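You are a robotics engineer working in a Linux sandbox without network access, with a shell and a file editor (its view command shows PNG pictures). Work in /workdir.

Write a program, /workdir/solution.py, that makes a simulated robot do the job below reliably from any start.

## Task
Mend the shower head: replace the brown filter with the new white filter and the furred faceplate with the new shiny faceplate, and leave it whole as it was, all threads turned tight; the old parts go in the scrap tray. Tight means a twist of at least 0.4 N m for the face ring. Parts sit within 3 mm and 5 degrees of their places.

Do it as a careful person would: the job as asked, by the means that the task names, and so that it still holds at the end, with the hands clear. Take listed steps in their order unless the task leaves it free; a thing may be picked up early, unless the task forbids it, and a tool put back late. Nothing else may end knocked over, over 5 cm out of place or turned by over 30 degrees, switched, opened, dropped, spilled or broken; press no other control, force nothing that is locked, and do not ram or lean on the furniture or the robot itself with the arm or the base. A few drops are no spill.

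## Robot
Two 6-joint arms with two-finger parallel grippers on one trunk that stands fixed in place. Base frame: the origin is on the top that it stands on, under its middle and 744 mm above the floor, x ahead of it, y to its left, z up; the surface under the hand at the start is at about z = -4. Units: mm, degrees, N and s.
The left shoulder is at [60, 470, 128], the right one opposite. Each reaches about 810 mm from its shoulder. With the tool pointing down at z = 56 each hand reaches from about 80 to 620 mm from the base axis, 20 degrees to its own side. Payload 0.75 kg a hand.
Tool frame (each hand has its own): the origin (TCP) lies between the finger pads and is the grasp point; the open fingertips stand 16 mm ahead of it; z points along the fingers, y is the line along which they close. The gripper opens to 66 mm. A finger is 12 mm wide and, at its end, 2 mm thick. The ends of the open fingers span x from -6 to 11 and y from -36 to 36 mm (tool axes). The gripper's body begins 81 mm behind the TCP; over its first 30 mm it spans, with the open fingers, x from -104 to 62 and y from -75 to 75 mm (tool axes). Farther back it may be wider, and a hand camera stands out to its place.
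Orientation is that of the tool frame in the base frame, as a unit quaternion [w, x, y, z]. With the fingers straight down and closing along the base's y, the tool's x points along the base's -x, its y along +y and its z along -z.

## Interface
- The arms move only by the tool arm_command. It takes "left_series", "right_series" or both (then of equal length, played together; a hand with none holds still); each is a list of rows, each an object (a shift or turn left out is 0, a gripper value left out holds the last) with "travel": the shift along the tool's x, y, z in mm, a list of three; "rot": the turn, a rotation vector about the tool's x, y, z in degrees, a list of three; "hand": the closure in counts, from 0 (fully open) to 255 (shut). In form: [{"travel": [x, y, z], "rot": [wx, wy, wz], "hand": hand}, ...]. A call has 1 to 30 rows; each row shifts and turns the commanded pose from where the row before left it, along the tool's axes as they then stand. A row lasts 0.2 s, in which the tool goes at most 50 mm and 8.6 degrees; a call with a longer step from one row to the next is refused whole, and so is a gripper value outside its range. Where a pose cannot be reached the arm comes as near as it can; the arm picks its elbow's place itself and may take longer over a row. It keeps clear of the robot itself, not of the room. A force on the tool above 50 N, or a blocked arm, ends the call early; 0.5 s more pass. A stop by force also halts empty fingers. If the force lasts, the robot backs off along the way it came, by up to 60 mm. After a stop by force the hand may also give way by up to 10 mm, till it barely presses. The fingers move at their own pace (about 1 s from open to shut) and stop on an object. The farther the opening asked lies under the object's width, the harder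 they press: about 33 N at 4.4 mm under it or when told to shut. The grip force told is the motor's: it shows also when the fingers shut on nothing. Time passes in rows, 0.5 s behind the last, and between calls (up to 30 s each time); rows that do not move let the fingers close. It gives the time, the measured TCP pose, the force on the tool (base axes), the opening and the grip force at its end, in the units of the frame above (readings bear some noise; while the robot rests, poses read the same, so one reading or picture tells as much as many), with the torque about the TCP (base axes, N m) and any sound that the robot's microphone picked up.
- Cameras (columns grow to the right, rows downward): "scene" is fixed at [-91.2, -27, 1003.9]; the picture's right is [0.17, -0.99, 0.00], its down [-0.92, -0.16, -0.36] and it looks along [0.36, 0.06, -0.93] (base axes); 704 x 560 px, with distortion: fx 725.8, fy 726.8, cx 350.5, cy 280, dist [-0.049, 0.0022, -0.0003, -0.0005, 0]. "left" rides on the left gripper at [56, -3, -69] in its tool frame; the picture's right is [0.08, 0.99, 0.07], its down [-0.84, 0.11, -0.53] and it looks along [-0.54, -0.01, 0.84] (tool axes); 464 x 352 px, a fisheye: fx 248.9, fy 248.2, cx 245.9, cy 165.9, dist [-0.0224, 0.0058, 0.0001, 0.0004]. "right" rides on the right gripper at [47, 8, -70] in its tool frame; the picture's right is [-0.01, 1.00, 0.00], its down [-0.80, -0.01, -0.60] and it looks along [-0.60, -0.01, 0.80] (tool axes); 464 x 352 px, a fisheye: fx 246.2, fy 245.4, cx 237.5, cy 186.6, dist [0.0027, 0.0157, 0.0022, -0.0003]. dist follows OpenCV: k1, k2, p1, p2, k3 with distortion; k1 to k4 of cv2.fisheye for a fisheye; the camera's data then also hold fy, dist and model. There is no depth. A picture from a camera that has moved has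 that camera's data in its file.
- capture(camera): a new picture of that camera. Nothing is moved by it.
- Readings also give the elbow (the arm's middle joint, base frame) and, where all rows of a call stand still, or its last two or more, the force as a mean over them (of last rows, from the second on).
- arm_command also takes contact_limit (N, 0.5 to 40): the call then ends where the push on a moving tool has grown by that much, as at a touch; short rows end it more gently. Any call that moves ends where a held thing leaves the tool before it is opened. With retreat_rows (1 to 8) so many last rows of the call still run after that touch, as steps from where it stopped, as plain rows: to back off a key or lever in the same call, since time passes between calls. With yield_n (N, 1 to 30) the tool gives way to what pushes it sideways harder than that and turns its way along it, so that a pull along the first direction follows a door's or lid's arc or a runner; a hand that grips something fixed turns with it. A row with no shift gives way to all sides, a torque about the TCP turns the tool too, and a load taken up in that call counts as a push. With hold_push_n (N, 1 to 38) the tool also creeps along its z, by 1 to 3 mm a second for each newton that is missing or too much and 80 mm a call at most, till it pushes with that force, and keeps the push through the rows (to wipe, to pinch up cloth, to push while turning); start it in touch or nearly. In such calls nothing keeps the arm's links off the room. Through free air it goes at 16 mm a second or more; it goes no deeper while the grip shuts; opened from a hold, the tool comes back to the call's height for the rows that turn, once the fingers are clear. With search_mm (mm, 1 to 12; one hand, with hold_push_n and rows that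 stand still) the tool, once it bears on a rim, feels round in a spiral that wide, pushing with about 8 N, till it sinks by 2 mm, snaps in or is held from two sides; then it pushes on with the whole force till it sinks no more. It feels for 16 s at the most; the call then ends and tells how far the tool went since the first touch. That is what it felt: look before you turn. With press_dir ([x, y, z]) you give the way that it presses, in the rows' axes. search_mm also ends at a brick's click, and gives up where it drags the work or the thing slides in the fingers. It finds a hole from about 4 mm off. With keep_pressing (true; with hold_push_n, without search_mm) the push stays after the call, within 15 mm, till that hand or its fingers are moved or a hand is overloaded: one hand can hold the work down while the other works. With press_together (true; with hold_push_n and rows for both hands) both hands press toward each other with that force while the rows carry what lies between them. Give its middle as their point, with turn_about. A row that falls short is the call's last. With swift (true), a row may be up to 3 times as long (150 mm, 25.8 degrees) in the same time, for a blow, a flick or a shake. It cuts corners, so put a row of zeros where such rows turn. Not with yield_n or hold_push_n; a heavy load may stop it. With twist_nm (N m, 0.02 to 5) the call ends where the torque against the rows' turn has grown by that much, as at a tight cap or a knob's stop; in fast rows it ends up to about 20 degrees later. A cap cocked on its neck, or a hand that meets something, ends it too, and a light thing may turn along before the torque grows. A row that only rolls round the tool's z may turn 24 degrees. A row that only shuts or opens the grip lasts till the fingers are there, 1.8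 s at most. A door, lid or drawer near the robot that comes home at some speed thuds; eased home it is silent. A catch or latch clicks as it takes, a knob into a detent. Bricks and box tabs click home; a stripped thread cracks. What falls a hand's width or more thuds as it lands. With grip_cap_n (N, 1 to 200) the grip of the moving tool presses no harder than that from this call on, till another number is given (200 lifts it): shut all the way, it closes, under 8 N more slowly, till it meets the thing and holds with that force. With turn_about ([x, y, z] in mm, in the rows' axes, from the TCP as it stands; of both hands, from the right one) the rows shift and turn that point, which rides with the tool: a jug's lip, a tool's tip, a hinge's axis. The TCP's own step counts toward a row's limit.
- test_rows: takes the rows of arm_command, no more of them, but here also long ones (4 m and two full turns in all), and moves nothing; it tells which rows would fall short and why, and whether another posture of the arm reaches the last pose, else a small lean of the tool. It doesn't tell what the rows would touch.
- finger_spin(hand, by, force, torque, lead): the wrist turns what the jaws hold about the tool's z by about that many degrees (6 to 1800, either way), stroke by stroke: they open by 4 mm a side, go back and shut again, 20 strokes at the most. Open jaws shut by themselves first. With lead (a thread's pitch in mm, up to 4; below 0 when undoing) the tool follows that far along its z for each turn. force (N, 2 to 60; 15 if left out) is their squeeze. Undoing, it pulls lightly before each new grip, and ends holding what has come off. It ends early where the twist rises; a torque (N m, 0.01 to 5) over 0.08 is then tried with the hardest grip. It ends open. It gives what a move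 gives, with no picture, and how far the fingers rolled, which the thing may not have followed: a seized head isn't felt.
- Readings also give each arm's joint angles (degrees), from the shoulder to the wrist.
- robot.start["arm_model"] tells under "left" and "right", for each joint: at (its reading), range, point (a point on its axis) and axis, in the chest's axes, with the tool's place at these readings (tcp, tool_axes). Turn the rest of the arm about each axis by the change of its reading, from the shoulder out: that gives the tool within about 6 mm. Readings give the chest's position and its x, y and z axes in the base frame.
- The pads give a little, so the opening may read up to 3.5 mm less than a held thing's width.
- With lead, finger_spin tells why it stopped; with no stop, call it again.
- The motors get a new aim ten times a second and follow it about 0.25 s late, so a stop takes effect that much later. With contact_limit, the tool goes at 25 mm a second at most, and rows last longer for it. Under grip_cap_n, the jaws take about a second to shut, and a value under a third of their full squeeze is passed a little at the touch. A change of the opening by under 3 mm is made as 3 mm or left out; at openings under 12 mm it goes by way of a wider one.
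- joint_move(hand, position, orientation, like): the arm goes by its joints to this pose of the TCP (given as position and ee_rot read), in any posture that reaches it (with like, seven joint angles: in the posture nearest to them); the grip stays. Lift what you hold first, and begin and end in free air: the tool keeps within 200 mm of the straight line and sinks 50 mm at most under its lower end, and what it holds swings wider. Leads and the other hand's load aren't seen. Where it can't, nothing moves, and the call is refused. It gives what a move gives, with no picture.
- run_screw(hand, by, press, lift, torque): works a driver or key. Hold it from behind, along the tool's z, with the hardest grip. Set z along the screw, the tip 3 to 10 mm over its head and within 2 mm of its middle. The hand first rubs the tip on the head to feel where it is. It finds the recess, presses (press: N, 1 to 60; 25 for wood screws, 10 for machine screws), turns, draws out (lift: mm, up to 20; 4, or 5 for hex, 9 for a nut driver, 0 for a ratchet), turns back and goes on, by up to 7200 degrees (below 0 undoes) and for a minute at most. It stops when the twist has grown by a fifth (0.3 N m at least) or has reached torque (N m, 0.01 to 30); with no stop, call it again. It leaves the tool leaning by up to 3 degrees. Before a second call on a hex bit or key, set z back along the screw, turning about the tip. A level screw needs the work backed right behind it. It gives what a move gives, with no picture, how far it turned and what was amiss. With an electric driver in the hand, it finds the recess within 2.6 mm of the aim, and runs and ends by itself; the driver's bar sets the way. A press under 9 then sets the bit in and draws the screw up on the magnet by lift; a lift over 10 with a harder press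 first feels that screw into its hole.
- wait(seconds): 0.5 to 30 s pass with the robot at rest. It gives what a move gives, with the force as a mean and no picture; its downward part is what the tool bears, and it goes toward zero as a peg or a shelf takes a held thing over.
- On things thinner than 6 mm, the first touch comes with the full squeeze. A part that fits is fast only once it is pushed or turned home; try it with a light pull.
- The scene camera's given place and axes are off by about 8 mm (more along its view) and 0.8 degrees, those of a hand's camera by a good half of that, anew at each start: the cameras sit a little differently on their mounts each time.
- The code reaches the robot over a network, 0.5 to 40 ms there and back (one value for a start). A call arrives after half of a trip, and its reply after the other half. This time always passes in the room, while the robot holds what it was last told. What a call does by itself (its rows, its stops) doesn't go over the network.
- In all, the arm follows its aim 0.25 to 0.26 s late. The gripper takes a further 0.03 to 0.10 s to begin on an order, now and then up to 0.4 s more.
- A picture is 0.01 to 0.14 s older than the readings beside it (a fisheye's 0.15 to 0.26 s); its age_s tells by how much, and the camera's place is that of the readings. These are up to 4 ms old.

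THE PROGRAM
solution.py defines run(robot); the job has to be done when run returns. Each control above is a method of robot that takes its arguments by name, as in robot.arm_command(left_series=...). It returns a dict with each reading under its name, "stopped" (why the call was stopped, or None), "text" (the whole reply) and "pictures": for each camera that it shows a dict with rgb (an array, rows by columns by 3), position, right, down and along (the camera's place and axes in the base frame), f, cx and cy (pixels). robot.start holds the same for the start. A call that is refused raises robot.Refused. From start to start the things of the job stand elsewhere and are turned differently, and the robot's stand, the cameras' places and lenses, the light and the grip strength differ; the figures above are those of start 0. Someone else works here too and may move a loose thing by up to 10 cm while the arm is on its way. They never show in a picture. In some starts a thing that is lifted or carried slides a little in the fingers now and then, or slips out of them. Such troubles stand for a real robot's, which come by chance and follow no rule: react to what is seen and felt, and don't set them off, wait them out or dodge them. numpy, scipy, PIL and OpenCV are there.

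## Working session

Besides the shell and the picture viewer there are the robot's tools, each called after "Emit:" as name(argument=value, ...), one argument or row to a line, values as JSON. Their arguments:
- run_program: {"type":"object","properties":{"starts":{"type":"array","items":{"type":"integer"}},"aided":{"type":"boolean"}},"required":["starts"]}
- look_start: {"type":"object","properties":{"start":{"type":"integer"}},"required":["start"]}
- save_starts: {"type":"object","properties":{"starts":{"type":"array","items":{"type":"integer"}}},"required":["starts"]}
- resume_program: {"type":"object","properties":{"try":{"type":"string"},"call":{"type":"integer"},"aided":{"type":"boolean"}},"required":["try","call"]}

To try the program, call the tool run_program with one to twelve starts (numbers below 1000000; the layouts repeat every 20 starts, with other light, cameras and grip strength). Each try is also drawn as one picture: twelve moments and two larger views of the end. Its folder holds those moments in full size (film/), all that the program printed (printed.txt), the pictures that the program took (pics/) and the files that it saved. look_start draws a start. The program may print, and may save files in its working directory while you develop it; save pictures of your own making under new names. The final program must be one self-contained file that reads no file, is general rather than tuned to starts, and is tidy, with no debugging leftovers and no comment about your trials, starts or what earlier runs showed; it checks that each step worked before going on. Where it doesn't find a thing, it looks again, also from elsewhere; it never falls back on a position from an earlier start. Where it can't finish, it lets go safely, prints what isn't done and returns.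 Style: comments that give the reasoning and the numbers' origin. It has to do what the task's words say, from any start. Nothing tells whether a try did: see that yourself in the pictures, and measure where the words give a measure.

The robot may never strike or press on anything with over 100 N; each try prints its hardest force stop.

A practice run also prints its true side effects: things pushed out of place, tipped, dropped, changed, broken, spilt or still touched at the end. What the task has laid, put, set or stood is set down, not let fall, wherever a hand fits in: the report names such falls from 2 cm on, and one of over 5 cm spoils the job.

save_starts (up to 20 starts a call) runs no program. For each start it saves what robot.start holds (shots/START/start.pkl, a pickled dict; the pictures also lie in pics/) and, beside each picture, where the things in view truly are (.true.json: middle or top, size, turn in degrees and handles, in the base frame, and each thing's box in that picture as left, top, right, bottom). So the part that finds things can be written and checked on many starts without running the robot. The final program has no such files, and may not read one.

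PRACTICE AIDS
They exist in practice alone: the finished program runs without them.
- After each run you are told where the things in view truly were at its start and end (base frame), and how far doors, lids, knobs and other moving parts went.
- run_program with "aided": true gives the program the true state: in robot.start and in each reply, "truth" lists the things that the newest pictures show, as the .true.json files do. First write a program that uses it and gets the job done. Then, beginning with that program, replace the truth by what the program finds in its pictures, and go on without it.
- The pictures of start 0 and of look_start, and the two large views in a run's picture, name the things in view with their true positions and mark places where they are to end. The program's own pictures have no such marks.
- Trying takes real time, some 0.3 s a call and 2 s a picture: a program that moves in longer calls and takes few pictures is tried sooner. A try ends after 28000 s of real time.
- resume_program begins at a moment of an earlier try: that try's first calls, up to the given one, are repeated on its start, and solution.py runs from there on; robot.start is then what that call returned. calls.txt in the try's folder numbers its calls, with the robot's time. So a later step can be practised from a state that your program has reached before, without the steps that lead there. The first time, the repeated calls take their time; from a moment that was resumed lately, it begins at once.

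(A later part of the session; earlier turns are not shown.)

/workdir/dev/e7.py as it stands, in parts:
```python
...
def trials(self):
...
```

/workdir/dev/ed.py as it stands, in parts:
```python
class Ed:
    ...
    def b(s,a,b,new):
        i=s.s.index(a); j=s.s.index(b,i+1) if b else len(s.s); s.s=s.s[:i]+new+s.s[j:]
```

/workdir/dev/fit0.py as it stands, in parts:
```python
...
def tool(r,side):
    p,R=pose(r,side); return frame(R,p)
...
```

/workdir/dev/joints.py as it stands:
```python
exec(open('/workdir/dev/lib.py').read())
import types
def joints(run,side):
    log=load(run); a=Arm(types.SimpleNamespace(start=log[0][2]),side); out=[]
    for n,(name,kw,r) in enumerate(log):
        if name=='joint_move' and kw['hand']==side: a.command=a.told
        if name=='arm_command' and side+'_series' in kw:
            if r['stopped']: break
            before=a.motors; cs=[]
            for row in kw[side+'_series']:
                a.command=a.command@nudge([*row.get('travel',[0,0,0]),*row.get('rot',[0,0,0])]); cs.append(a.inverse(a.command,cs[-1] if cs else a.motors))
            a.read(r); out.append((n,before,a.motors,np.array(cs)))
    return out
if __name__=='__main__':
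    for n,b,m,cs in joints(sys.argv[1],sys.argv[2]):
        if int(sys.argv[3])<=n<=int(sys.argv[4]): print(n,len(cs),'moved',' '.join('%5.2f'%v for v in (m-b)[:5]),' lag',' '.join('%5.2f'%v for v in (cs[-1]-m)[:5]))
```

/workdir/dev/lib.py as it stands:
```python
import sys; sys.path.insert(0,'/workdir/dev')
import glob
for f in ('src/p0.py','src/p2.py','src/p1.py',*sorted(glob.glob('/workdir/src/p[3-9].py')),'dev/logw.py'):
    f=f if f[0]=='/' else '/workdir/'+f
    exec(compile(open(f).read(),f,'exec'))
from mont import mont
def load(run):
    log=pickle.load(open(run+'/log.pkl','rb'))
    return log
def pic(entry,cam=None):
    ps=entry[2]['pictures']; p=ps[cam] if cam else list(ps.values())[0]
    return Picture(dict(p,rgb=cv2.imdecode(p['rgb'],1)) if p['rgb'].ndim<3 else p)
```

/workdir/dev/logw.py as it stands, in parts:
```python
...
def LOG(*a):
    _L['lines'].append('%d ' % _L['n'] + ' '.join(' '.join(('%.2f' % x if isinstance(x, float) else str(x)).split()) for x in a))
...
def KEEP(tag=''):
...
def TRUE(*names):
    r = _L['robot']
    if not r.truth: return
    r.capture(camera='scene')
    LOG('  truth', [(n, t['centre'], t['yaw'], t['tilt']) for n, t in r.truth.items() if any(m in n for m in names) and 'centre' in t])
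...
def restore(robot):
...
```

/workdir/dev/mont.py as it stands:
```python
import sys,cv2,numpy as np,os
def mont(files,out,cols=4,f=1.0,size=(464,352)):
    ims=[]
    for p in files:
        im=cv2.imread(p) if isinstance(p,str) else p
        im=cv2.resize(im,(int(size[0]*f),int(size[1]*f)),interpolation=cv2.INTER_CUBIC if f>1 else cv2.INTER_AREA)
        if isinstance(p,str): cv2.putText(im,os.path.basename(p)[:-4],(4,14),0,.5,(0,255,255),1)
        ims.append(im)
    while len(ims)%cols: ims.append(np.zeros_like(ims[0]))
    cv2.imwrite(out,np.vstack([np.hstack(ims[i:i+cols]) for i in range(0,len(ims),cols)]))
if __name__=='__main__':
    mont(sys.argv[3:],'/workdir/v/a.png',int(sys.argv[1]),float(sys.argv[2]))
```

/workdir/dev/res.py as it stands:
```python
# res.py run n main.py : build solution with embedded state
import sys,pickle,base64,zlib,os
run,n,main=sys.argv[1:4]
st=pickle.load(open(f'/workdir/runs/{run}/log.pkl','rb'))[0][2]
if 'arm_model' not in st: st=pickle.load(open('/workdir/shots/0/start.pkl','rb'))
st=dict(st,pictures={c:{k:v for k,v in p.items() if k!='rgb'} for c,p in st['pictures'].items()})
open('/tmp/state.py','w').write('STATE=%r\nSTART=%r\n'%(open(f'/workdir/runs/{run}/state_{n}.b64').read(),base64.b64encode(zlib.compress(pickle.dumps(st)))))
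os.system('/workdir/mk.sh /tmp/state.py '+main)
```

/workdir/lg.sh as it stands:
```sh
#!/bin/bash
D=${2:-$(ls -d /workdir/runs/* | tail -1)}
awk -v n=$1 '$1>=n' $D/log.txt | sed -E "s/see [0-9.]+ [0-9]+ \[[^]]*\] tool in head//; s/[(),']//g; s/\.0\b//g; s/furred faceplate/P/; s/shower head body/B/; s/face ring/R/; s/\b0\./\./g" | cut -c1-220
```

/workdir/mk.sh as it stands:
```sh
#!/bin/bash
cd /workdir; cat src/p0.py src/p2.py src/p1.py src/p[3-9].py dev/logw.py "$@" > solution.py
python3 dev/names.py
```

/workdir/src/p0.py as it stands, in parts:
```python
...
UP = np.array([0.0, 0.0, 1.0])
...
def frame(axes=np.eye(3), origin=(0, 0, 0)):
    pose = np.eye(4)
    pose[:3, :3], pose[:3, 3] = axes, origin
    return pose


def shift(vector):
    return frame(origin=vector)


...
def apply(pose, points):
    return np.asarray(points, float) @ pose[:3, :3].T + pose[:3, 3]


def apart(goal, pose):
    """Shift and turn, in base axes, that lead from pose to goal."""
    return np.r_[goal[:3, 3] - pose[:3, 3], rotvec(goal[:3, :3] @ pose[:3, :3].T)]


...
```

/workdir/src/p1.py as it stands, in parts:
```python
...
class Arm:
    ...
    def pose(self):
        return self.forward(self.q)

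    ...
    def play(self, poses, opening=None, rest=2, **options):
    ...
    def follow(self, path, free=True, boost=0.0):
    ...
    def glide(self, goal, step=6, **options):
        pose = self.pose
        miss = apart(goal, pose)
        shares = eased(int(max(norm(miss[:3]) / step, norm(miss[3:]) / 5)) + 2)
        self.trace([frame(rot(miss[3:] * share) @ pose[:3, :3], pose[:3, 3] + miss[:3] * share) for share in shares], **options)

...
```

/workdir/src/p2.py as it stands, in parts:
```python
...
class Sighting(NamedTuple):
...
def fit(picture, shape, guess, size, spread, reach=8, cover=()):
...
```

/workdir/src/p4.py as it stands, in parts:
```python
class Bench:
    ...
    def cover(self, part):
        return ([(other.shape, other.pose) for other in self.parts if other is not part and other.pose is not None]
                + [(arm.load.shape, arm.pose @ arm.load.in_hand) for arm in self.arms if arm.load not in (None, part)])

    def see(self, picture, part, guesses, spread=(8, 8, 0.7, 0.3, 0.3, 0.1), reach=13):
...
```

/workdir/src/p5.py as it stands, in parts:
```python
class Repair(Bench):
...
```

```bash
cd /workdir && ./lg.sh 235 | grep -E " see |closed|settle" | head -8| cut -c1-130;  ./lg.sh 350 | grep -vE "Traceback" | cut -c1-200; python3 dev/joints.py runs/017_start8 right 366 371; python3 dev/mont.py 3 1 runs/017_start8/film/11_729s.png runs/017_start8/fit_024[0-9]_white* runs/017_start8/fit_026[0-9]_white*
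```

```text
239 closed white filter -1.65
243 see white filter .79 34 [-.42 .09 -1.86 .32 1.69 . ]
243 see white filter .93 25 [ 6.52 12.09 -.12 15.12 -7.39 .14]
245 see white filter .93 25 [ .69 -.46 -.22 -.08 -.29 -. ]
247 see white filter .93 25 [ .82 -.3 -. -.15 -.1 -. ]
265 see white filter .80 20 [ .94 -.15 -1.95 .41 -.34 . ]
265 see white filter .84 37 [ -9.13 -20.29 6.53 -24.87 12.87 1.76]
277 see white filter .88 38 [ -9.57 -25.83 10.49 -34.14 13.22 -.11]
350 see R .97 64 [ .06 .08 -.58 -.03 .05 . ]
355 closed R -.58
359 see R .85 44 [ .51 .01 -1.34 .07 -.16 -. ]
361 see R .90 47 [ .65 .24 -.28 .74 -.16 -. ]
364 see R .88 46 [ .02 .04 -.22 .24 -.25 . ]
370 TRIAL 0 [. .] 1.00 [-.04 -.13] [-.39 -.85 1.65] 2.31
371 ! arm_command 729.10 {stopped: stopped in row 17 right hand: the held thing left the tool; the commanded pose is now the measured one stopped in row 17 right hand: the held thing left the tool; th
366 3 moved  0.14 -0.03  0.03  0.01  0.41  lag  0.34 -1.14 -0.59 -0.03 -0.33
367 3 moved -0.02 -0.04 -0.05 -0.04 -0.16  lag -0.05 -1.12 -0.51  0.02 -0.50
368 3 moved  0.14  0.37 -0.18 -0.03 -0.45  lag  0.24 -0.60 -0.38  0.01 -0.10
369 3 moved -0.06 -0.07  0.11  0.01  0.38  lag -0.46 -1.10 -0.67 -0.03  0.39
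370 6 moved -0.09  0.42  1.32  0.20 -1.46  lag -0.39 -0.65 -0.20  0.08 -0.06
```

View /workdir/v/a.png

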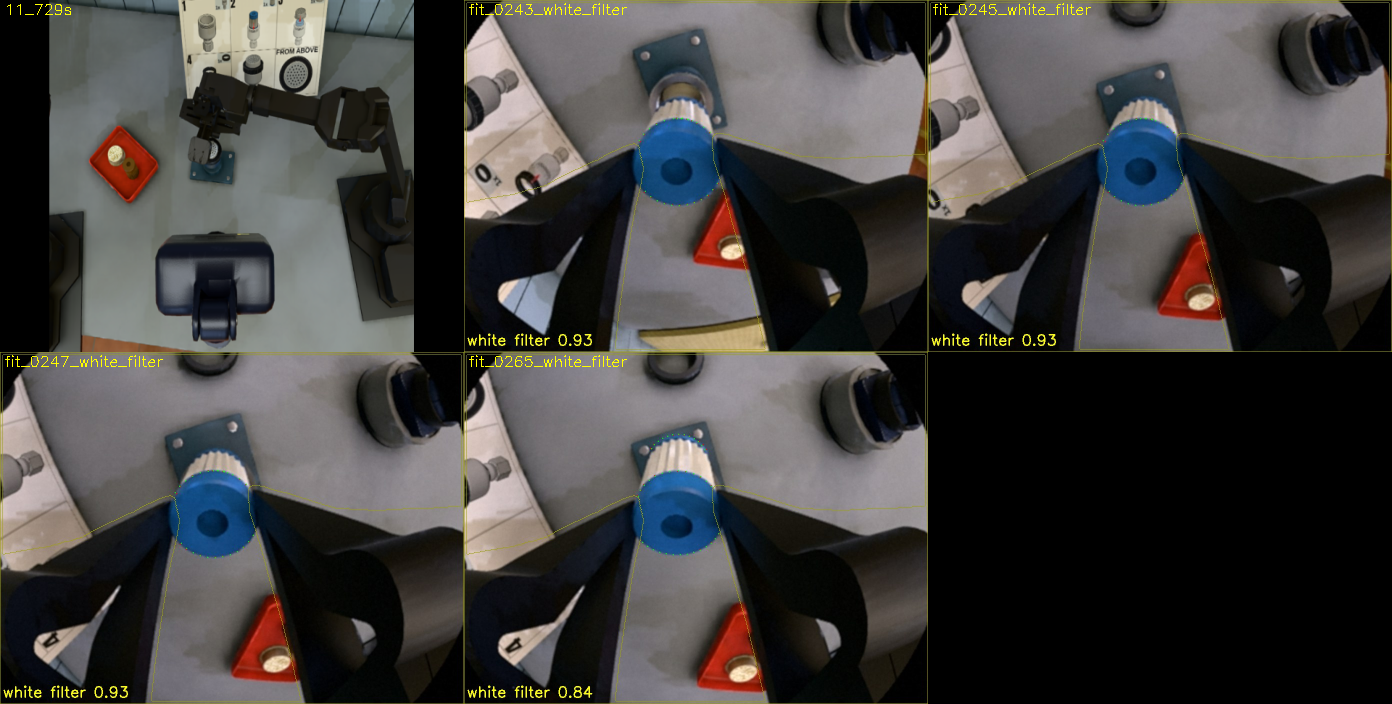

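```bash
cd /workdir && python3 - <<'E'
import pickle
log=pickle.load(open('/workdir/runs/017_start8/log.pkl','rb')); rows=log[371][1]['right_series']
open('/tmp/m.py','w').write('ROWS=%r\n'%rows+'''
def main(robot):
    for i in range(0,30,3):
        r=robot.arm_command(right_series=ROWS[i:i+3])
        LOG(i,r['right_position'],r['right_wrist_force'],r['right_torque'][2],r['right_grip_width']); TRUE('ring')
        if r['stopped']: break
''')
E
./mk.sh /tmp/m.py >/dev/null; sed -n '368,373p' runs/017_start8/calls.txt | cut -c1-100
```

```text
368 721.9 s arm_command
369 723.0 s arm_command
370 724.7 s arm_command
371 729.1 s arm_command
```

Emit:
resume_program(
  try="017_start8",
  call=370,
  aided=true,
)

```text
start 8: the program ran to its end; ended at 732 s after 10 calls; force stops 0; side effects: sh ring is still touched; picture: runs/018_start8/film.png
truly, at the start (base frame, mm): white filter middle [96.0, 6.0, 22.0], turned -99.0 degrees; shiny faceplate middle [108.0, -262.0, 5.0], turned 129.0 degrees; face ring middle [241.0, -11.0, 88.0], turned -103.0 degrees; furred faceplate middle [241.0, -11.0, 100.0], turned -103.0 degrees; scrap top [269.0, 243.0, -2.0], turned -136.0 degrees; leaflet middle [496.0, -155.0, 120.0], turned -93.0 degrees; shower head body middle [241.0, -11.0, 46.0], turned -103.0 degrees; scrap tray middle [269.0, 243.0, 8.0], turned -136.0 degrees
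truly, at the end (base frame, mm): white filter middle [236.0, -9.0, 77.0], turned -31.0 degrees; shiny faceplate middle [234.0, -9.0, 100.0], turned 123.0 degrees; face ring middle [235.0, -9.0, 95.0], turned -119.0 degrees; brown filter middle [247.0, 220.0, 26.0], turned -87.0 degrees; furred faceplate middle [295.0, 266.0, 8.0], turned -19.0 degrees; scrap top [269.0, 243.0, -2.0], turned -136.0 degrees; shower head body middle [238.0, -10.0, 47.0], turned -103.0 degrees; leaflet middle [496.0, -155.0, 120.0], turned -93.0 degrees; scrap tray middle [269.0, 243.0, 8.0], turned -136.0 degrees
```

```bash
cd /workdir && ./lg.sh 0 | paste - - | cut -c1-170
```

```text
1 0 [240.2 -9.5 105.9] [-4.3 -8.6 -2.1] -.27 57.10	2 truth [R [241 -9 95] -98 1]
3 3 [241.1 -13.3 105.8] [-4.6 -10.4 3.1] -.83 58.10	4 truth [R [242 -9 95] -98 1]
5 6 [248.9 -18.1 106.1] [3.2 .4 10.1] -.79 52.10	6 truth [R [242 -4 95] -100 5]
7 9 [259.4 -20.1 106.9] [8.4 2.9 1.4] .07 37.00	8 truth [R [239 -4 95] -103 5]
9 ! arm_command 732.20 {stopped: stopped in row 3 right hand: the held thing left the tool; the commanded pose is now the measured one stopped in row 3 right hand: the he
10 truth [R [235 -9 95] -119 4]	
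```

```bash
cd /workdir && cat > /tmp/e.py <<'E'
import sys; sys.path.insert(0,'dev')
from ed import Ed
with Ed('src/p2.py') as e:
    e.r('reach=8, cover=()):','reach=8, cover=(), axes=np.eye(3)):')
    e.r('shift(apply(guess, UP * shape.height * size))','frame(axes, apply(guess, UP * shape.height * size))')
    e.r('''    count: int
''','''    count: int

    @property
    def score(self):
        """Points that fit, less half of those that do not."""
        return self.count * (1.5 - 0.5 / max(self.share, 0.1))
''')
with Ed('src/p1.py') as e:
    e.r('def follow(self, path, free=True, boost=0.0):','def follow(self, path, free=True, boost=0.0, **options):')
    e.r('''        self.play(poses)
        if free:''','''        self.play(poses, **options)
        if free:''')
with Ed('src/p4.py') as e:
    e.b('    def see(','    def see_on_head','''    def see(self, picture, part, guesses, spread=(8, 8, 0.7, 0.3, 0.3, 0.1), reach=13, **options):
        best = Sighting(None, 0, 0)
        for guess in guesses:
            seen = fit(picture, part.shape, guess, self.size, spread, reach, self.cover(part), **options)
            if seen.share > part.shape.enough and seen.count > 12 and seen.score > best.score:
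                best = seen
                LOG('  see', part.name, seen.share, seen.count, apart(seen.pose, guesses[0])); KEEP(part.name)
                if guess is guesses[0] and seen.share > 0.7:
                    break
        if not best.count: LOG('  unseen', part.name, seen.share); KEEP('no ' + part.name)
        return best.pose

''')
with Ed('src/p5.py') as e:
    e.r('guesses, (3, 3, 3, 3, 3, 0.1))','guesses, (3, 1.5, 3, 1.5, 4, 0.1), axes=arm.pose[:3, :3])')
    e.b('''            arm.glide(shift(UP * (mouth - 5)) @ tool''','''            TRUE(arm.load.name''','''            for height in [*np.arange(mouth - 5, 3, -10), -1]:
                arm.glide(shift(UP * height) @ tool, step=3, free=False)
                LOG('  mouth', arm.load.name, attempt, height, apart(arm.pose, tool)[:3])
                if arm.pose[2, 3] > tool[2, 3] + height + 3:
                    break
            if arm.pose[2, 3] < tool[2, 3] + enough:
                return tool
''')
with Ed('dev/e7.py') as e:
    e.b('    B = Repair(robot)','def trials','    trials(restore(robot))\n')
    e.r('target, 0, 0)','target, 0, 150)')
    e.r("for radius in (1, 1.7, 2.4, 3):","for j, radius in enumerate((1, 1.7, 2.4, 3)):\n            if arm.pose[2, 3] - tool[2, 3] < 2: break")
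    e.r("-100 * (1 - abs(2 * s - 1))]) for s in np.linspace(0, 1, 27)] + [shift(UP * z) @ tool], free=False)","70 * (j + s)]) for s in np.linspace(0, 1, 27)], free=False, twist_nm=0.35)")
    e.r("            if arm.pose[2, 3] - tool[2, 3] < 1: break\n","")
    e.r("z = max(arm.pose[2, 3] - tool[2, 3] - 4, -1)","z = 5.5")
    e.r("tool[2, 3] < 2: break","tool[2, 3] < 7: break")
    e.r("(1.5 if k > 1 else 0)","1.5")
    e.r("arm.glide(shift(UP * 25) @ tool, step=3, free=False)","arm.glide(shift(UP * 18) @ arm.pose, step=3, free=False); TRUE('ring', 'body')")
E
python3 /tmp/e.py; python3 dev/res.py 017_start8 344 dev/e7.py
```

```text
(no output)
```

Emit:
resume_program(
  try="017_start8",
  call=344,
  aided=true,
)

```text
start 8: the program ran to its end; ended at 790 s after 63 calls; force stops 0; side effects: sh body is still touched; sh ring is still touched; picture: runs/019_start8/film.png
truly, at the start (base frame, mm): white filter middle [96.0, 6.0, 22.0], turned -99.0 degrees; shiny faceplate middle [108.0, -262.0, 5.0], turned 129.0 degrees; face ring middle [241.0, -11.0, 88.0], turned -103.0 degrees; furred faceplate middle [241.0, -11.0, 100.0], turned -103.0 degrees; scrap top [269.0, 243.0, -2.0], turned -136.0 degrees; leaflet middle [496.0, -155.0, 120.0], turned -93.0 degrees; shower head body middle [241.0, -11.0, 46.0], turned -103.0 degrees; scrap tray middle [269.0, 243.0, 8.0], turned -136.0 degrees
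truly, at the end (base frame, mm): white filter middle [245.0, -7.0, 78.0], turned -37.0 degrees; shiny faceplate middle [248.0, -6.0, 100.0], turned -11.0 degrees; face ring middle [250.0, -9.0, 106.0], turned 64.0 degrees; brown filter middle [247.0, 220.0, 26.0], turned -87.0 degrees; furred faceplate middle [295.0, 266.0, 8.0], turned -19.0 degrees; scrap top [269.0, 243.0, -2.0], turned -136.0 degrees; shower head body middle [243.0, -8.0, 47.0], turned -103.0 degrees; scrap tray middle [269.0, 243.0, 8.0], turned -136.0 degrees; leaflet middle [496.0, -155.0, 120.0], turned -93.0 degrees
CRASH <run_path>.Trouble: the face ring is not in the hand as it was
```

```bash
cd /workdir && ./lg.sh 0 | grep -E "TRIAL|orbit|STEP|Error|Trouble|truth|stopped" | cut -c1-120
```

```text
22 TRIAL 0 [1.5 . ] 1.00 [-.81 -1.06] [1.41 .54 9.11] 10.96
23 orbit 1 5.50 [ 3.01 -.37 9.41] 1.44
24 orbit 1.70 5.50 [1.8 .52 9.88] 2.87
25 orbit 2.40 5.50 [ 1.11 -.17 6.09] -1.33
27 truth [R [244 -9 121] -167 1 B [241 -10 46] -103 0]
51 TRIAL 1 [-1.11 1.01] 1.00 [.04 .15] [ 7.61 -2.14 8.75] 16.38
52 orbit 1 5.50 [ 8.78 -1.67 8.97] 23.20
53 orbit 1.70 5.50 [13.44 -7.26 8.9 ] 14.70
54 orbit 2.40 5.50 [14.42 -8.49 8.94] 17.00
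55 orbit 3 5.50 [15.87 -7.48 8.59] 17.50
57 truth [R [256 -15 106] 69 7 B [244 -11 47] -103 5]
```

```bash
cd /workdir && ./lg.sh 0 | grep -vE "TRIAL|orbit|STEP|Error|Trouble|truth|stopped" | cut -c1-120; python3 dev/mont.py 3 1 $(ls runs/019_start8/fit_* | sed -n '4,9p')
```

```text
1 plan R 2.00 right .00
4 see R .95 63 [-1.57 -1.16 .59 .01 .01 -. ]
6 see R .95 63 [ .27 -.57 -.16 -. .02 . ]
8 see R .91 60 [ .11 .17 -.69 -.04 .03 . ]
12 closed R -.58
16 stand .97 71 [ 1.37 -.04 .12]
16 see R .83 43 [ 1.45 .42 -.93 .39 -.74 -. ]
18 see R .88 46 [ .14 .46 -.24 .23 -.23 -. ]
21 see R .85 44 [-.05 -.05 -.05 -.31 -.01 . ]
28 stand 1.00 73 [-1.13 -.01 .14]
28 see R .67 35 [-.38 -.25 -.18 .54 -2.14 -.02]
28 see R .69 36 [-.32 -.2 -.33 .35 -2.79 -.02]
30 ! arm_command 752.00 {right hand out of reach approached as far as the arm can: row 6 row 6: joint 6 at its end 1 is 
31 see R .90 47 [ .42 .6 -.07 .55 .18 .02]
34 see R .87 45 [-.36 -.67 -.89 2.28 -.39 .07]
35 ! arm_command 756.80 {right hand out of reach approached as far as the arm can: row 1 row 1: joint 6 at its end 1 is 
40 ! arm_command 762.00 {right hand out of reach approached as far as the arm can: row 1 row 1: joint 6 at its end 1 is 
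50 settle 15 16 [ -2.66 4.31 3.79 -1.16 1.98 -35.42]
52 ! arm_command 779.10 {right hand out of reach approached as far as the arm can: row 8 row 8: joint 6 at its end 1 is 
53 ! arm_command 781.30 {right hand out of reach approached as far as the arm can: row 8 row 8: joint 6 at its end 1 is 
54 ! arm_command 782.50 {right hand out of reach approached as far as the arm can: row 3 row 3: joint 6 at its end 1 is 
55 ! arm_command 784.60 {right hand out of reach approached as far as the arm can: row 8 row 8: joint 6 at its end 1 is 
56 ! arm_command 785.40 {right hand out of reach approached as far as the arm can: row 1 row 1: joint 6 at its end 1 is 
58 see R .81 42 [-.47 -.12 .89 -1.94 1.65 .31]
59 ! arm_command 786.50 {right hand out of reach approached as far as the arm can: row 2 row 2: joint 6 at its end 1 is 
60 see R .81 42 [-.25 -1.43 2.43 -3.27 .81 .36]
63 unseen R .00
63 Traceback most recent call last: File "solution.py" line 1514 in run try: mainrobot ~~~~^^^^^^^ File "solution.py" li
```

View /workdir/v/a.png

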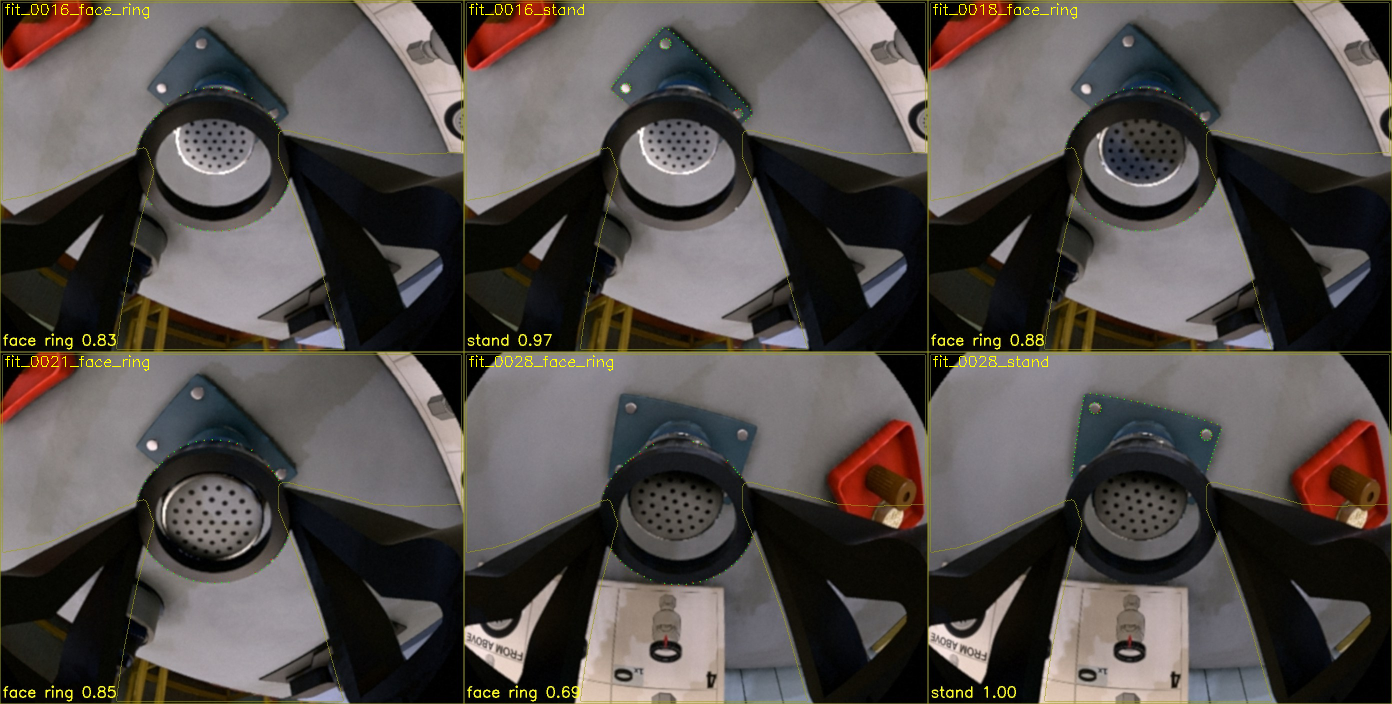

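```bash
cd /workdir && ls . src dev runs && wc -l src/* && cat mk.sh lg.sh && cat src/p0.py src/p1.py
```

```text
.:
dev
lg.sh
mk.sh
pics
runs
shots
solution.py
src
start0
v

dev:
aid.py
base.py
crop.py
e1.py
e2.py
e3.py
e4.py
e5.py
e6.py
e7.py
ed.py
fit0.py
fit1.py
fit2.py
fit3.py
fits.py
fp.py
hull.npy
hull.py
joints.py
kin.py
lib.py
logw.py
mont.py
mounts.pkl
names.py
p4_old.py
res.py
sag.py
scale.py
show.py
stiff.py
t1.py
t2.py
tq.py
vis0.py

runs:
002_start0
003_start14
003_start19
003_start9
004_start0
005_start0
006_start0
007_start19
008_start0
009_start0
010_start0
011_start0
012_start0
013_start1
013_start2
013_start3
013_start4
014_start1
014_start10
014_start11
014_start5
014_start6
014_start7
014_start8
014_start9
015_start1
015_start10
015_start12
015_start13
015_start14
015_start15
015_start16
015_start17
015_start18
015_start19
015_start5
015_start8
016_start8
017_start8
018_start8
019_start8

src:
p0.py
p1.py
p2.py
p3.py
p4.py
p5.py
   64 src/p0.py
  231 src/p1.py
  382 src/p2.py
   45 src/p3.py
  339 src/p4.py
  409 src/p5.py
 1470 total
#!/bin/bash
cd /workdir; cat src/p0.py src/p2.py src/p1.py src/p[3-9].py dev/logw.py "$@" > solution.py
python3 dev/names.py
#!/bin/bash
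D=${2:-$(ls -d /workdir/runs/* | tail -1)}
awk -v n=$1 '$1>=n' $D/log.txt | sed -E "s/see [0-9.]+ [0-9]+ \[[^]]*\] tool in head//; s/[(),']//g; s/\.0\b//g; s/furred faceplate/P/; s/shower head body/B/; s/face ring/R/; s/\b0\./\./g" | cut -c1-220
from typing import NamedTuple

import cv2
import numpy as np
from scipy import ndimage
from scipy.optimize import least_squares
from scipy.spatial import cKDTree
from scipy.spatial.transform import Rotation

inv = np.linalg.inv
norm = np.linalg.norm
UP = np.array([0.0, 0.0, 1.0])
FINGERS_DOWN = np.diag([-1.0, 1.0, -1.0])


def rot(vector):
    """Rotation matrix of a rotation vector in degrees."""
    return cv2.Rodrigues(np.radians(np.asarray(vector, float)))[0]


def rotvec(matrix):
    return np.degrees(Rotation.from_matrix(matrix).as_rotvec())


def frame(axes=np.eye(3), origin=(0, 0, 0)):
    pose = np.eye(4)
    pose[:3, :3], pose[:3, 3] = axes, origin
    return pose


def shift(vector):
    return frame(origin=vector)


def nudge(six):
    """Pose of a shift and a rotation vector."""
    return frame(rot(six[3:6]), six[:3])


def apply(pose, points):
    return np.asarray(points, float) @ pose[:3, :3].T + pose[:3, 3]


def apart(goal, pose):
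    """Shift and turn, in base axes, that lead from pose to goal."""
    return np.r_[goal[:3, 3] - pose[:3, 3], rotvec(goal[:3, :3] @ pose[:3, :3].T)]


def unit(vector):
    return vector / (norm(vector, axis=-1, keepdims=True) + 1e-12)


def bearing(vector):
    return np.degrees(np.arctan2(vector[1], vector[0]))


def tilt(pose):
    """Angle between a pose's z and the vertical."""
    return np.degrees(np.arccos(np.clip(pose[2, 2], -1, 1)))


def eased(count):
    """Shares of a way in so many steps, slow at both ends."""
    return (1 - np.cos(np.pi * np.arange(1, count + 1) / count)) / 2


class Trouble(Exception):
    """A step did not work."""


class Arm:
    JOINTS = [0, 1, 3, 4, 5, 6]
    STIFFNESS = np.array([0.75, 4.45, 3.75, 0.35, 1.3, 0.18])
    FRICTION = np.array([0.29, 0.05, 0.48, 0.13, 0.1, 0.37])
    SAG = np.array([0, 0.23, -0.55, 0.03, 0, 0])
    DROOP = np.array([0, 0.158, 0, 0, 0.12, 0])

    def __init__(self, robot, side):
        self.robot, self.side = robot, side
        model = robot.start["arm_model"][side]
        chest = np.array(robot.start["chest position"])
        self.q_model = np.array(model["at"])[self.JOINTS]
        self.limits = np.array(model["range"])[self.JOINTS]
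        self.points = np.array(model["point"])[self.JOINTS] + chest
        self.axes = unit(np.array(model["axis"])[self.JOINTS])
        self.tool_model = frame(Rotation.from_matrix(np.transpose(model["tool_axes"])).as_matrix(), model["tcp"] + chest)
        self.shoulder = self.points[1]
        self.bias = np.zeros(6)
        self.load = None
        self.sag, self.friction = self.SAG.copy(), self.FRICTION.copy()
        self.read(robot.start)
        self.command = self.told
        self.mount = inv(self.told) @ camera_pose(robot.start["pictures"][side])
        self.told_mount = self.mount

    def chain(self, q):
        """Tool pose and Jacobian (per degree) at the joint angles q."""
        link, axes, points = np.eye(4), [], []
        for axis, point, turn in zip(self.axes, self.points, q - self.q_model):
            axes.append(link[:3, :3] @ axis)
            points.append(apply(link, point))
            turned = rot(axis * turn)
            link = link @ frame(turned, point - turned @ point)
        pose = link @ self.tool_model
        return pose, np.hstack([np.radians(np.cross(axes, pose[:3, 3] - points)), axes]).T

    def forward(self, q):
        return self.chain(q)[0]

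    def inverse(self, goal, seed):
        """Joint angles near seed that reach goal, or None."""
        q = np.array(seed, float)
        for _ in range(25):
            pose, jacobian = self.chain(q)
            miss = apart(goal, pose)
            if np.abs(miss).max() < 1e-3:
                return q
            step = np.linalg.lstsq(jacobian, miss, rcond=None)[0]
            q += step * min(1, 20 / np.abs(step).max())
        return None

    def solve(self, goal, bend=26):
        out = goal[:3, 3] - 200 * goal[:3, 2] - self.shoulder
        q = np.array([bearing(out) * self.axes[0, 2], 20, 70, 0, 90, 0])
        q[5] = rotvec(self.forward(q)[:3, :3].T @ goal[:3, :3])[2] * (self.axes[5] @ self.tool_model[:3, 2])
        q = self.inverse(goal, q)
        if q is not None:
            if np.cos(np.radians(q[3])) < 0:
                q[3:] = q[3:] * [1, -1, 1] + [180, 0, 180]
            q = self.inverse(goal, (q + 180) % 360 - 180)
        if q is None or (q < self.limits[:, 0] + 7).any() or (q > self.limits[:, 1] - 7).any() or q[2] < bend:
            return None
        return q

    def stance(self, position, lean=0.0, turn=0.0):
        heading = bearing(position - self.shoulder) + turn
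        return frame(rot(UP * heading) @ rot([0, -lean, 0]) @ FINGERS_DOWN, position)

    def within_reach(self, pose):
        across = unit(np.cross(pose[:3, 3] - self.shoulder, UP))
        for lean in sorted(range(-45, 61, 3), key=abs):
            q = self.solve(frame(rot(across * lean) @ pose[:3, :3], pose[:3, 3]))
            if q is not None:
                return q
        raise Trouble(f"the {self.side} arm cannot reach {pose[:3, 3].round()}")

    def read(self, reply):
        self.reply = reply
        w, x, y, z = reply[self.side + "_ee_rot"]
        self.told = frame(Rotation.from_quat([x, y, z, w]).as_matrix(), reply[self.side + "_position"])
        angles = np.array(reply[self.side + "_joint angles"])[self.JOINTS]
        solved = self.inverse(self.told, angles)
        self.motors = angles if solved is None else solved
        self.width = reply[self.side + "_grip_width"]
        self.force = np.array(reply.get(self.side + "_mean force", reply[self.side + "_wrist_force"]))
        self.twist = -np.dot(reply[self.side + "_torque"], self.told[:3, 2])
        return reply

    @property
    def q(self):
        return self.motors + self.bias

    @property
    def pose(self):
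        return self.forward(self.q)

    def lag(self):
        aim = self.inverse(self.command, self.motors)
        return np.zeros(6) if aim is None else aim - self.motors

    def lead(self, q, sense):
        droop = self.DROOP * self.chain(q)[1][2]
        return self.sag + droop + sense * np.maximum(self.friction + np.abs(droop) / 2, 0.05)

    def regain_command(self):
        reply = self.reply
        self.command = self.told
        self.read(self.robot.joint_move(hand=self.side, position=reply[self.side + "_position"],
                                        orientation=reply[self.side + "_ee_rot"], like=reply[self.side + "_joint angles"]))

    def play(self, poses, opening=None, rest=2, **options):
        rows = []
        for pose in poses:
            way = apart(pose, self.command)
            for remaining in range(int(max(norm(way[:3]) / 45, norm(way[3:]) / 8.3)) + 1, 0, -1):
                step = inv(self.command) @ pose
                travel, turn = (step[:3, 3] / remaining).round(1), (rotvec(step[:3, :3]) / remaining).round(2)
                rows.append({"travel": travel.tolist(), "rot": turn.tolist()})
                self.command = self.command @ frame(rot(turn), travel)
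        rows += [{"travel": [0, 0, 0]} for _ in range(rest)]
        if opening is not None:
            rows[0]["hand"] = int(np.clip(round(255 * (1 - opening / 66)), 0, 255))
        for chunk in np.array_split(rows, (len(rows) + 29) // 30):
            self.read(self.robot.arm_command(**{self.side + "_series": list(chunk)}, **options))
            stopped = self.reply["stopped"]
            if stopped:
                self.command = self.told
            if self.load and self.width < 8:
                raise Trouble(f"the {self.load.name} has left the fingers")
            if stopped and "torque grew" in stopped:
                return False
            if stopped:
                raise Trouble(stopped)
        return True

    def follow(self, path, free=True, boost=0.0, **options):
        aim, sense, run, poses = self.q, np.zeros(6), np.zeros(6), []
        for q in path:
            move = np.where(np.abs(q - aim) > 0.03, q - aim, 0)
            run = np.where(move * sense < 0, 0, run) + np.abs(move)
            aim, sense = aim + move, np.where(move, np.sign(move), sense)
            poses.append(self.forward(aim - self.bias + self.lead(aim, sense) + sense * boost))
        self.play(poses, **options)
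        if free:
            short = np.clip(aim - self.q, -0.4, 0.4) * (run > 1)
            self.sag += 0.25 * short
            self.friction += 0.1 * short * sense

    def swing(self, q_goal, **options):
        miss = apart(self.forward(q_goal), self.pose)
        count = int(max(norm(miss[:3]) / 22, norm(miss[3:]) / 5, np.abs(q_goal - self.q).max() / 5)) + 2
        path = self.q + np.outer(eased(count), q_goal - self.q)
        for q, share in zip(path, eased(count)):
            pose, jacobian = self.chain(q)
            sag = max(self.pose[2, 3] + share * miss[2] - pose[2, 3], 0)
            q[1] += sag / jacobian[2, 1]
        return self.follow(path, **options)

    def trace(self, poses, **options):
        path = [self.q]
        for pose in poses:
            path.append(self.inverse(pose, path[-1]))
            if path[-1] is None:
                raise Trouble(f"the {self.side} arm cannot reach {pose[:3, 3].round()}")
        self.follow(path[1:], **options)

    def glide(self, goal, step=6, **options):
        pose = self.pose
        miss = apart(goal, pose)
        shares = eased(int(max(norm(miss[:3]) / step, norm(miss[3:]) / 5)) + 2)
        self.trace([frame(rot(miss[3:] * share) @ pose[:3, :3], pose[:3, 3] + miss[:3] * share) for share in shares], **options)

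    def settle(self, goal, across=0.5, height=1.0, tries=16):
        allowed, boost = np.array([across, across, height, 1.0, 1.0, 3.0]), np.zeros(6)

        def worst(miss):
            return max(norm(miss[:2]), np.abs(miss[2:]).max())

        for i in range(tries):
            before = self.q
            pose, jacobian = self.chain(before)
            miss, jacobian = apart(goal, pose) / allowed, jacobian / allowed[:, None]
            if worst(miss) < max(1, i / 6):
                break
            for joints in ([0], [4], [1], [0, 4], [3, 4], [0, 1, 4], [0, 2, 4], [0, 1, 2, 4], list(range(6))):
                step = np.zeros(6)
                step[joints] = np.linalg.lstsq(jacobian[:, joints], miss, rcond=None)[0]
                if worst(miss - jacobian @ step) < 0.75:
                    break
            self.follow([before + step], boost=boost)
            short = (before + step - self.q) * np.sign(step)
            boost = np.clip(boost + np.clip(short / 2, -0.2, 0.1), 0, 0.5)
        if i >= tries - 1: LOG('   settle', i, tries, apart(goal, self.pose))
        return i

    def correct(self, offset):
        self.bias = self.bias + np.linalg.lstsq(self.chain(self.q)[1], np.r_[offset, 0, 0, 0], rcond=1e-3)[0]

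    def press(self, newtons):
        torque = -newtons * np.degrees(self.chain(self.q)[1][2]) / 1000
        before, after = self.lag(), self.lead(self.q, np.sign(torque) * [0, 1, 0, 0, 0, 0]) + torque / self.STIFFNESS
        count = int(2 * np.abs(after - before).max()) + 2
        return self.play([self.forward(self.motors + before + share * (after - before)) for share in eased(count)])

    def roll(self, degrees, pace, lead=0.0, **options):
        count = int(abs(degrees) / pace) + 1
        step = np.array([0, 0, lead * degrees / 360, 0, 0, degrees]) / count
        return self.play([self.command @ nudge(step * (i + 1)) for i in range(count)], **options)

    def grip(self, opening, **options):
        if abs(opening - self.width) > 1:
            self.play([], opening=opening, rest=int(abs(opening - self.width) / 12) + 4, **options)

    def shut(self):
        self.grip(0, grip_cap_n=10)
        self.grip(0, grip_cap_n=200)

    def look(self):
        picture = Picture(self.robot.capture(camera=self.side)["pictures"][self.side])
        motors = self.inverse(picture.pose @ inv(self.told_mount), self.motors)
        if motors is not None:
            self.motors = motors
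        picture.pose = self.pose @ self.mount
        picture.mask_fingers(inv(self.mount), self.width)
        return picture
```

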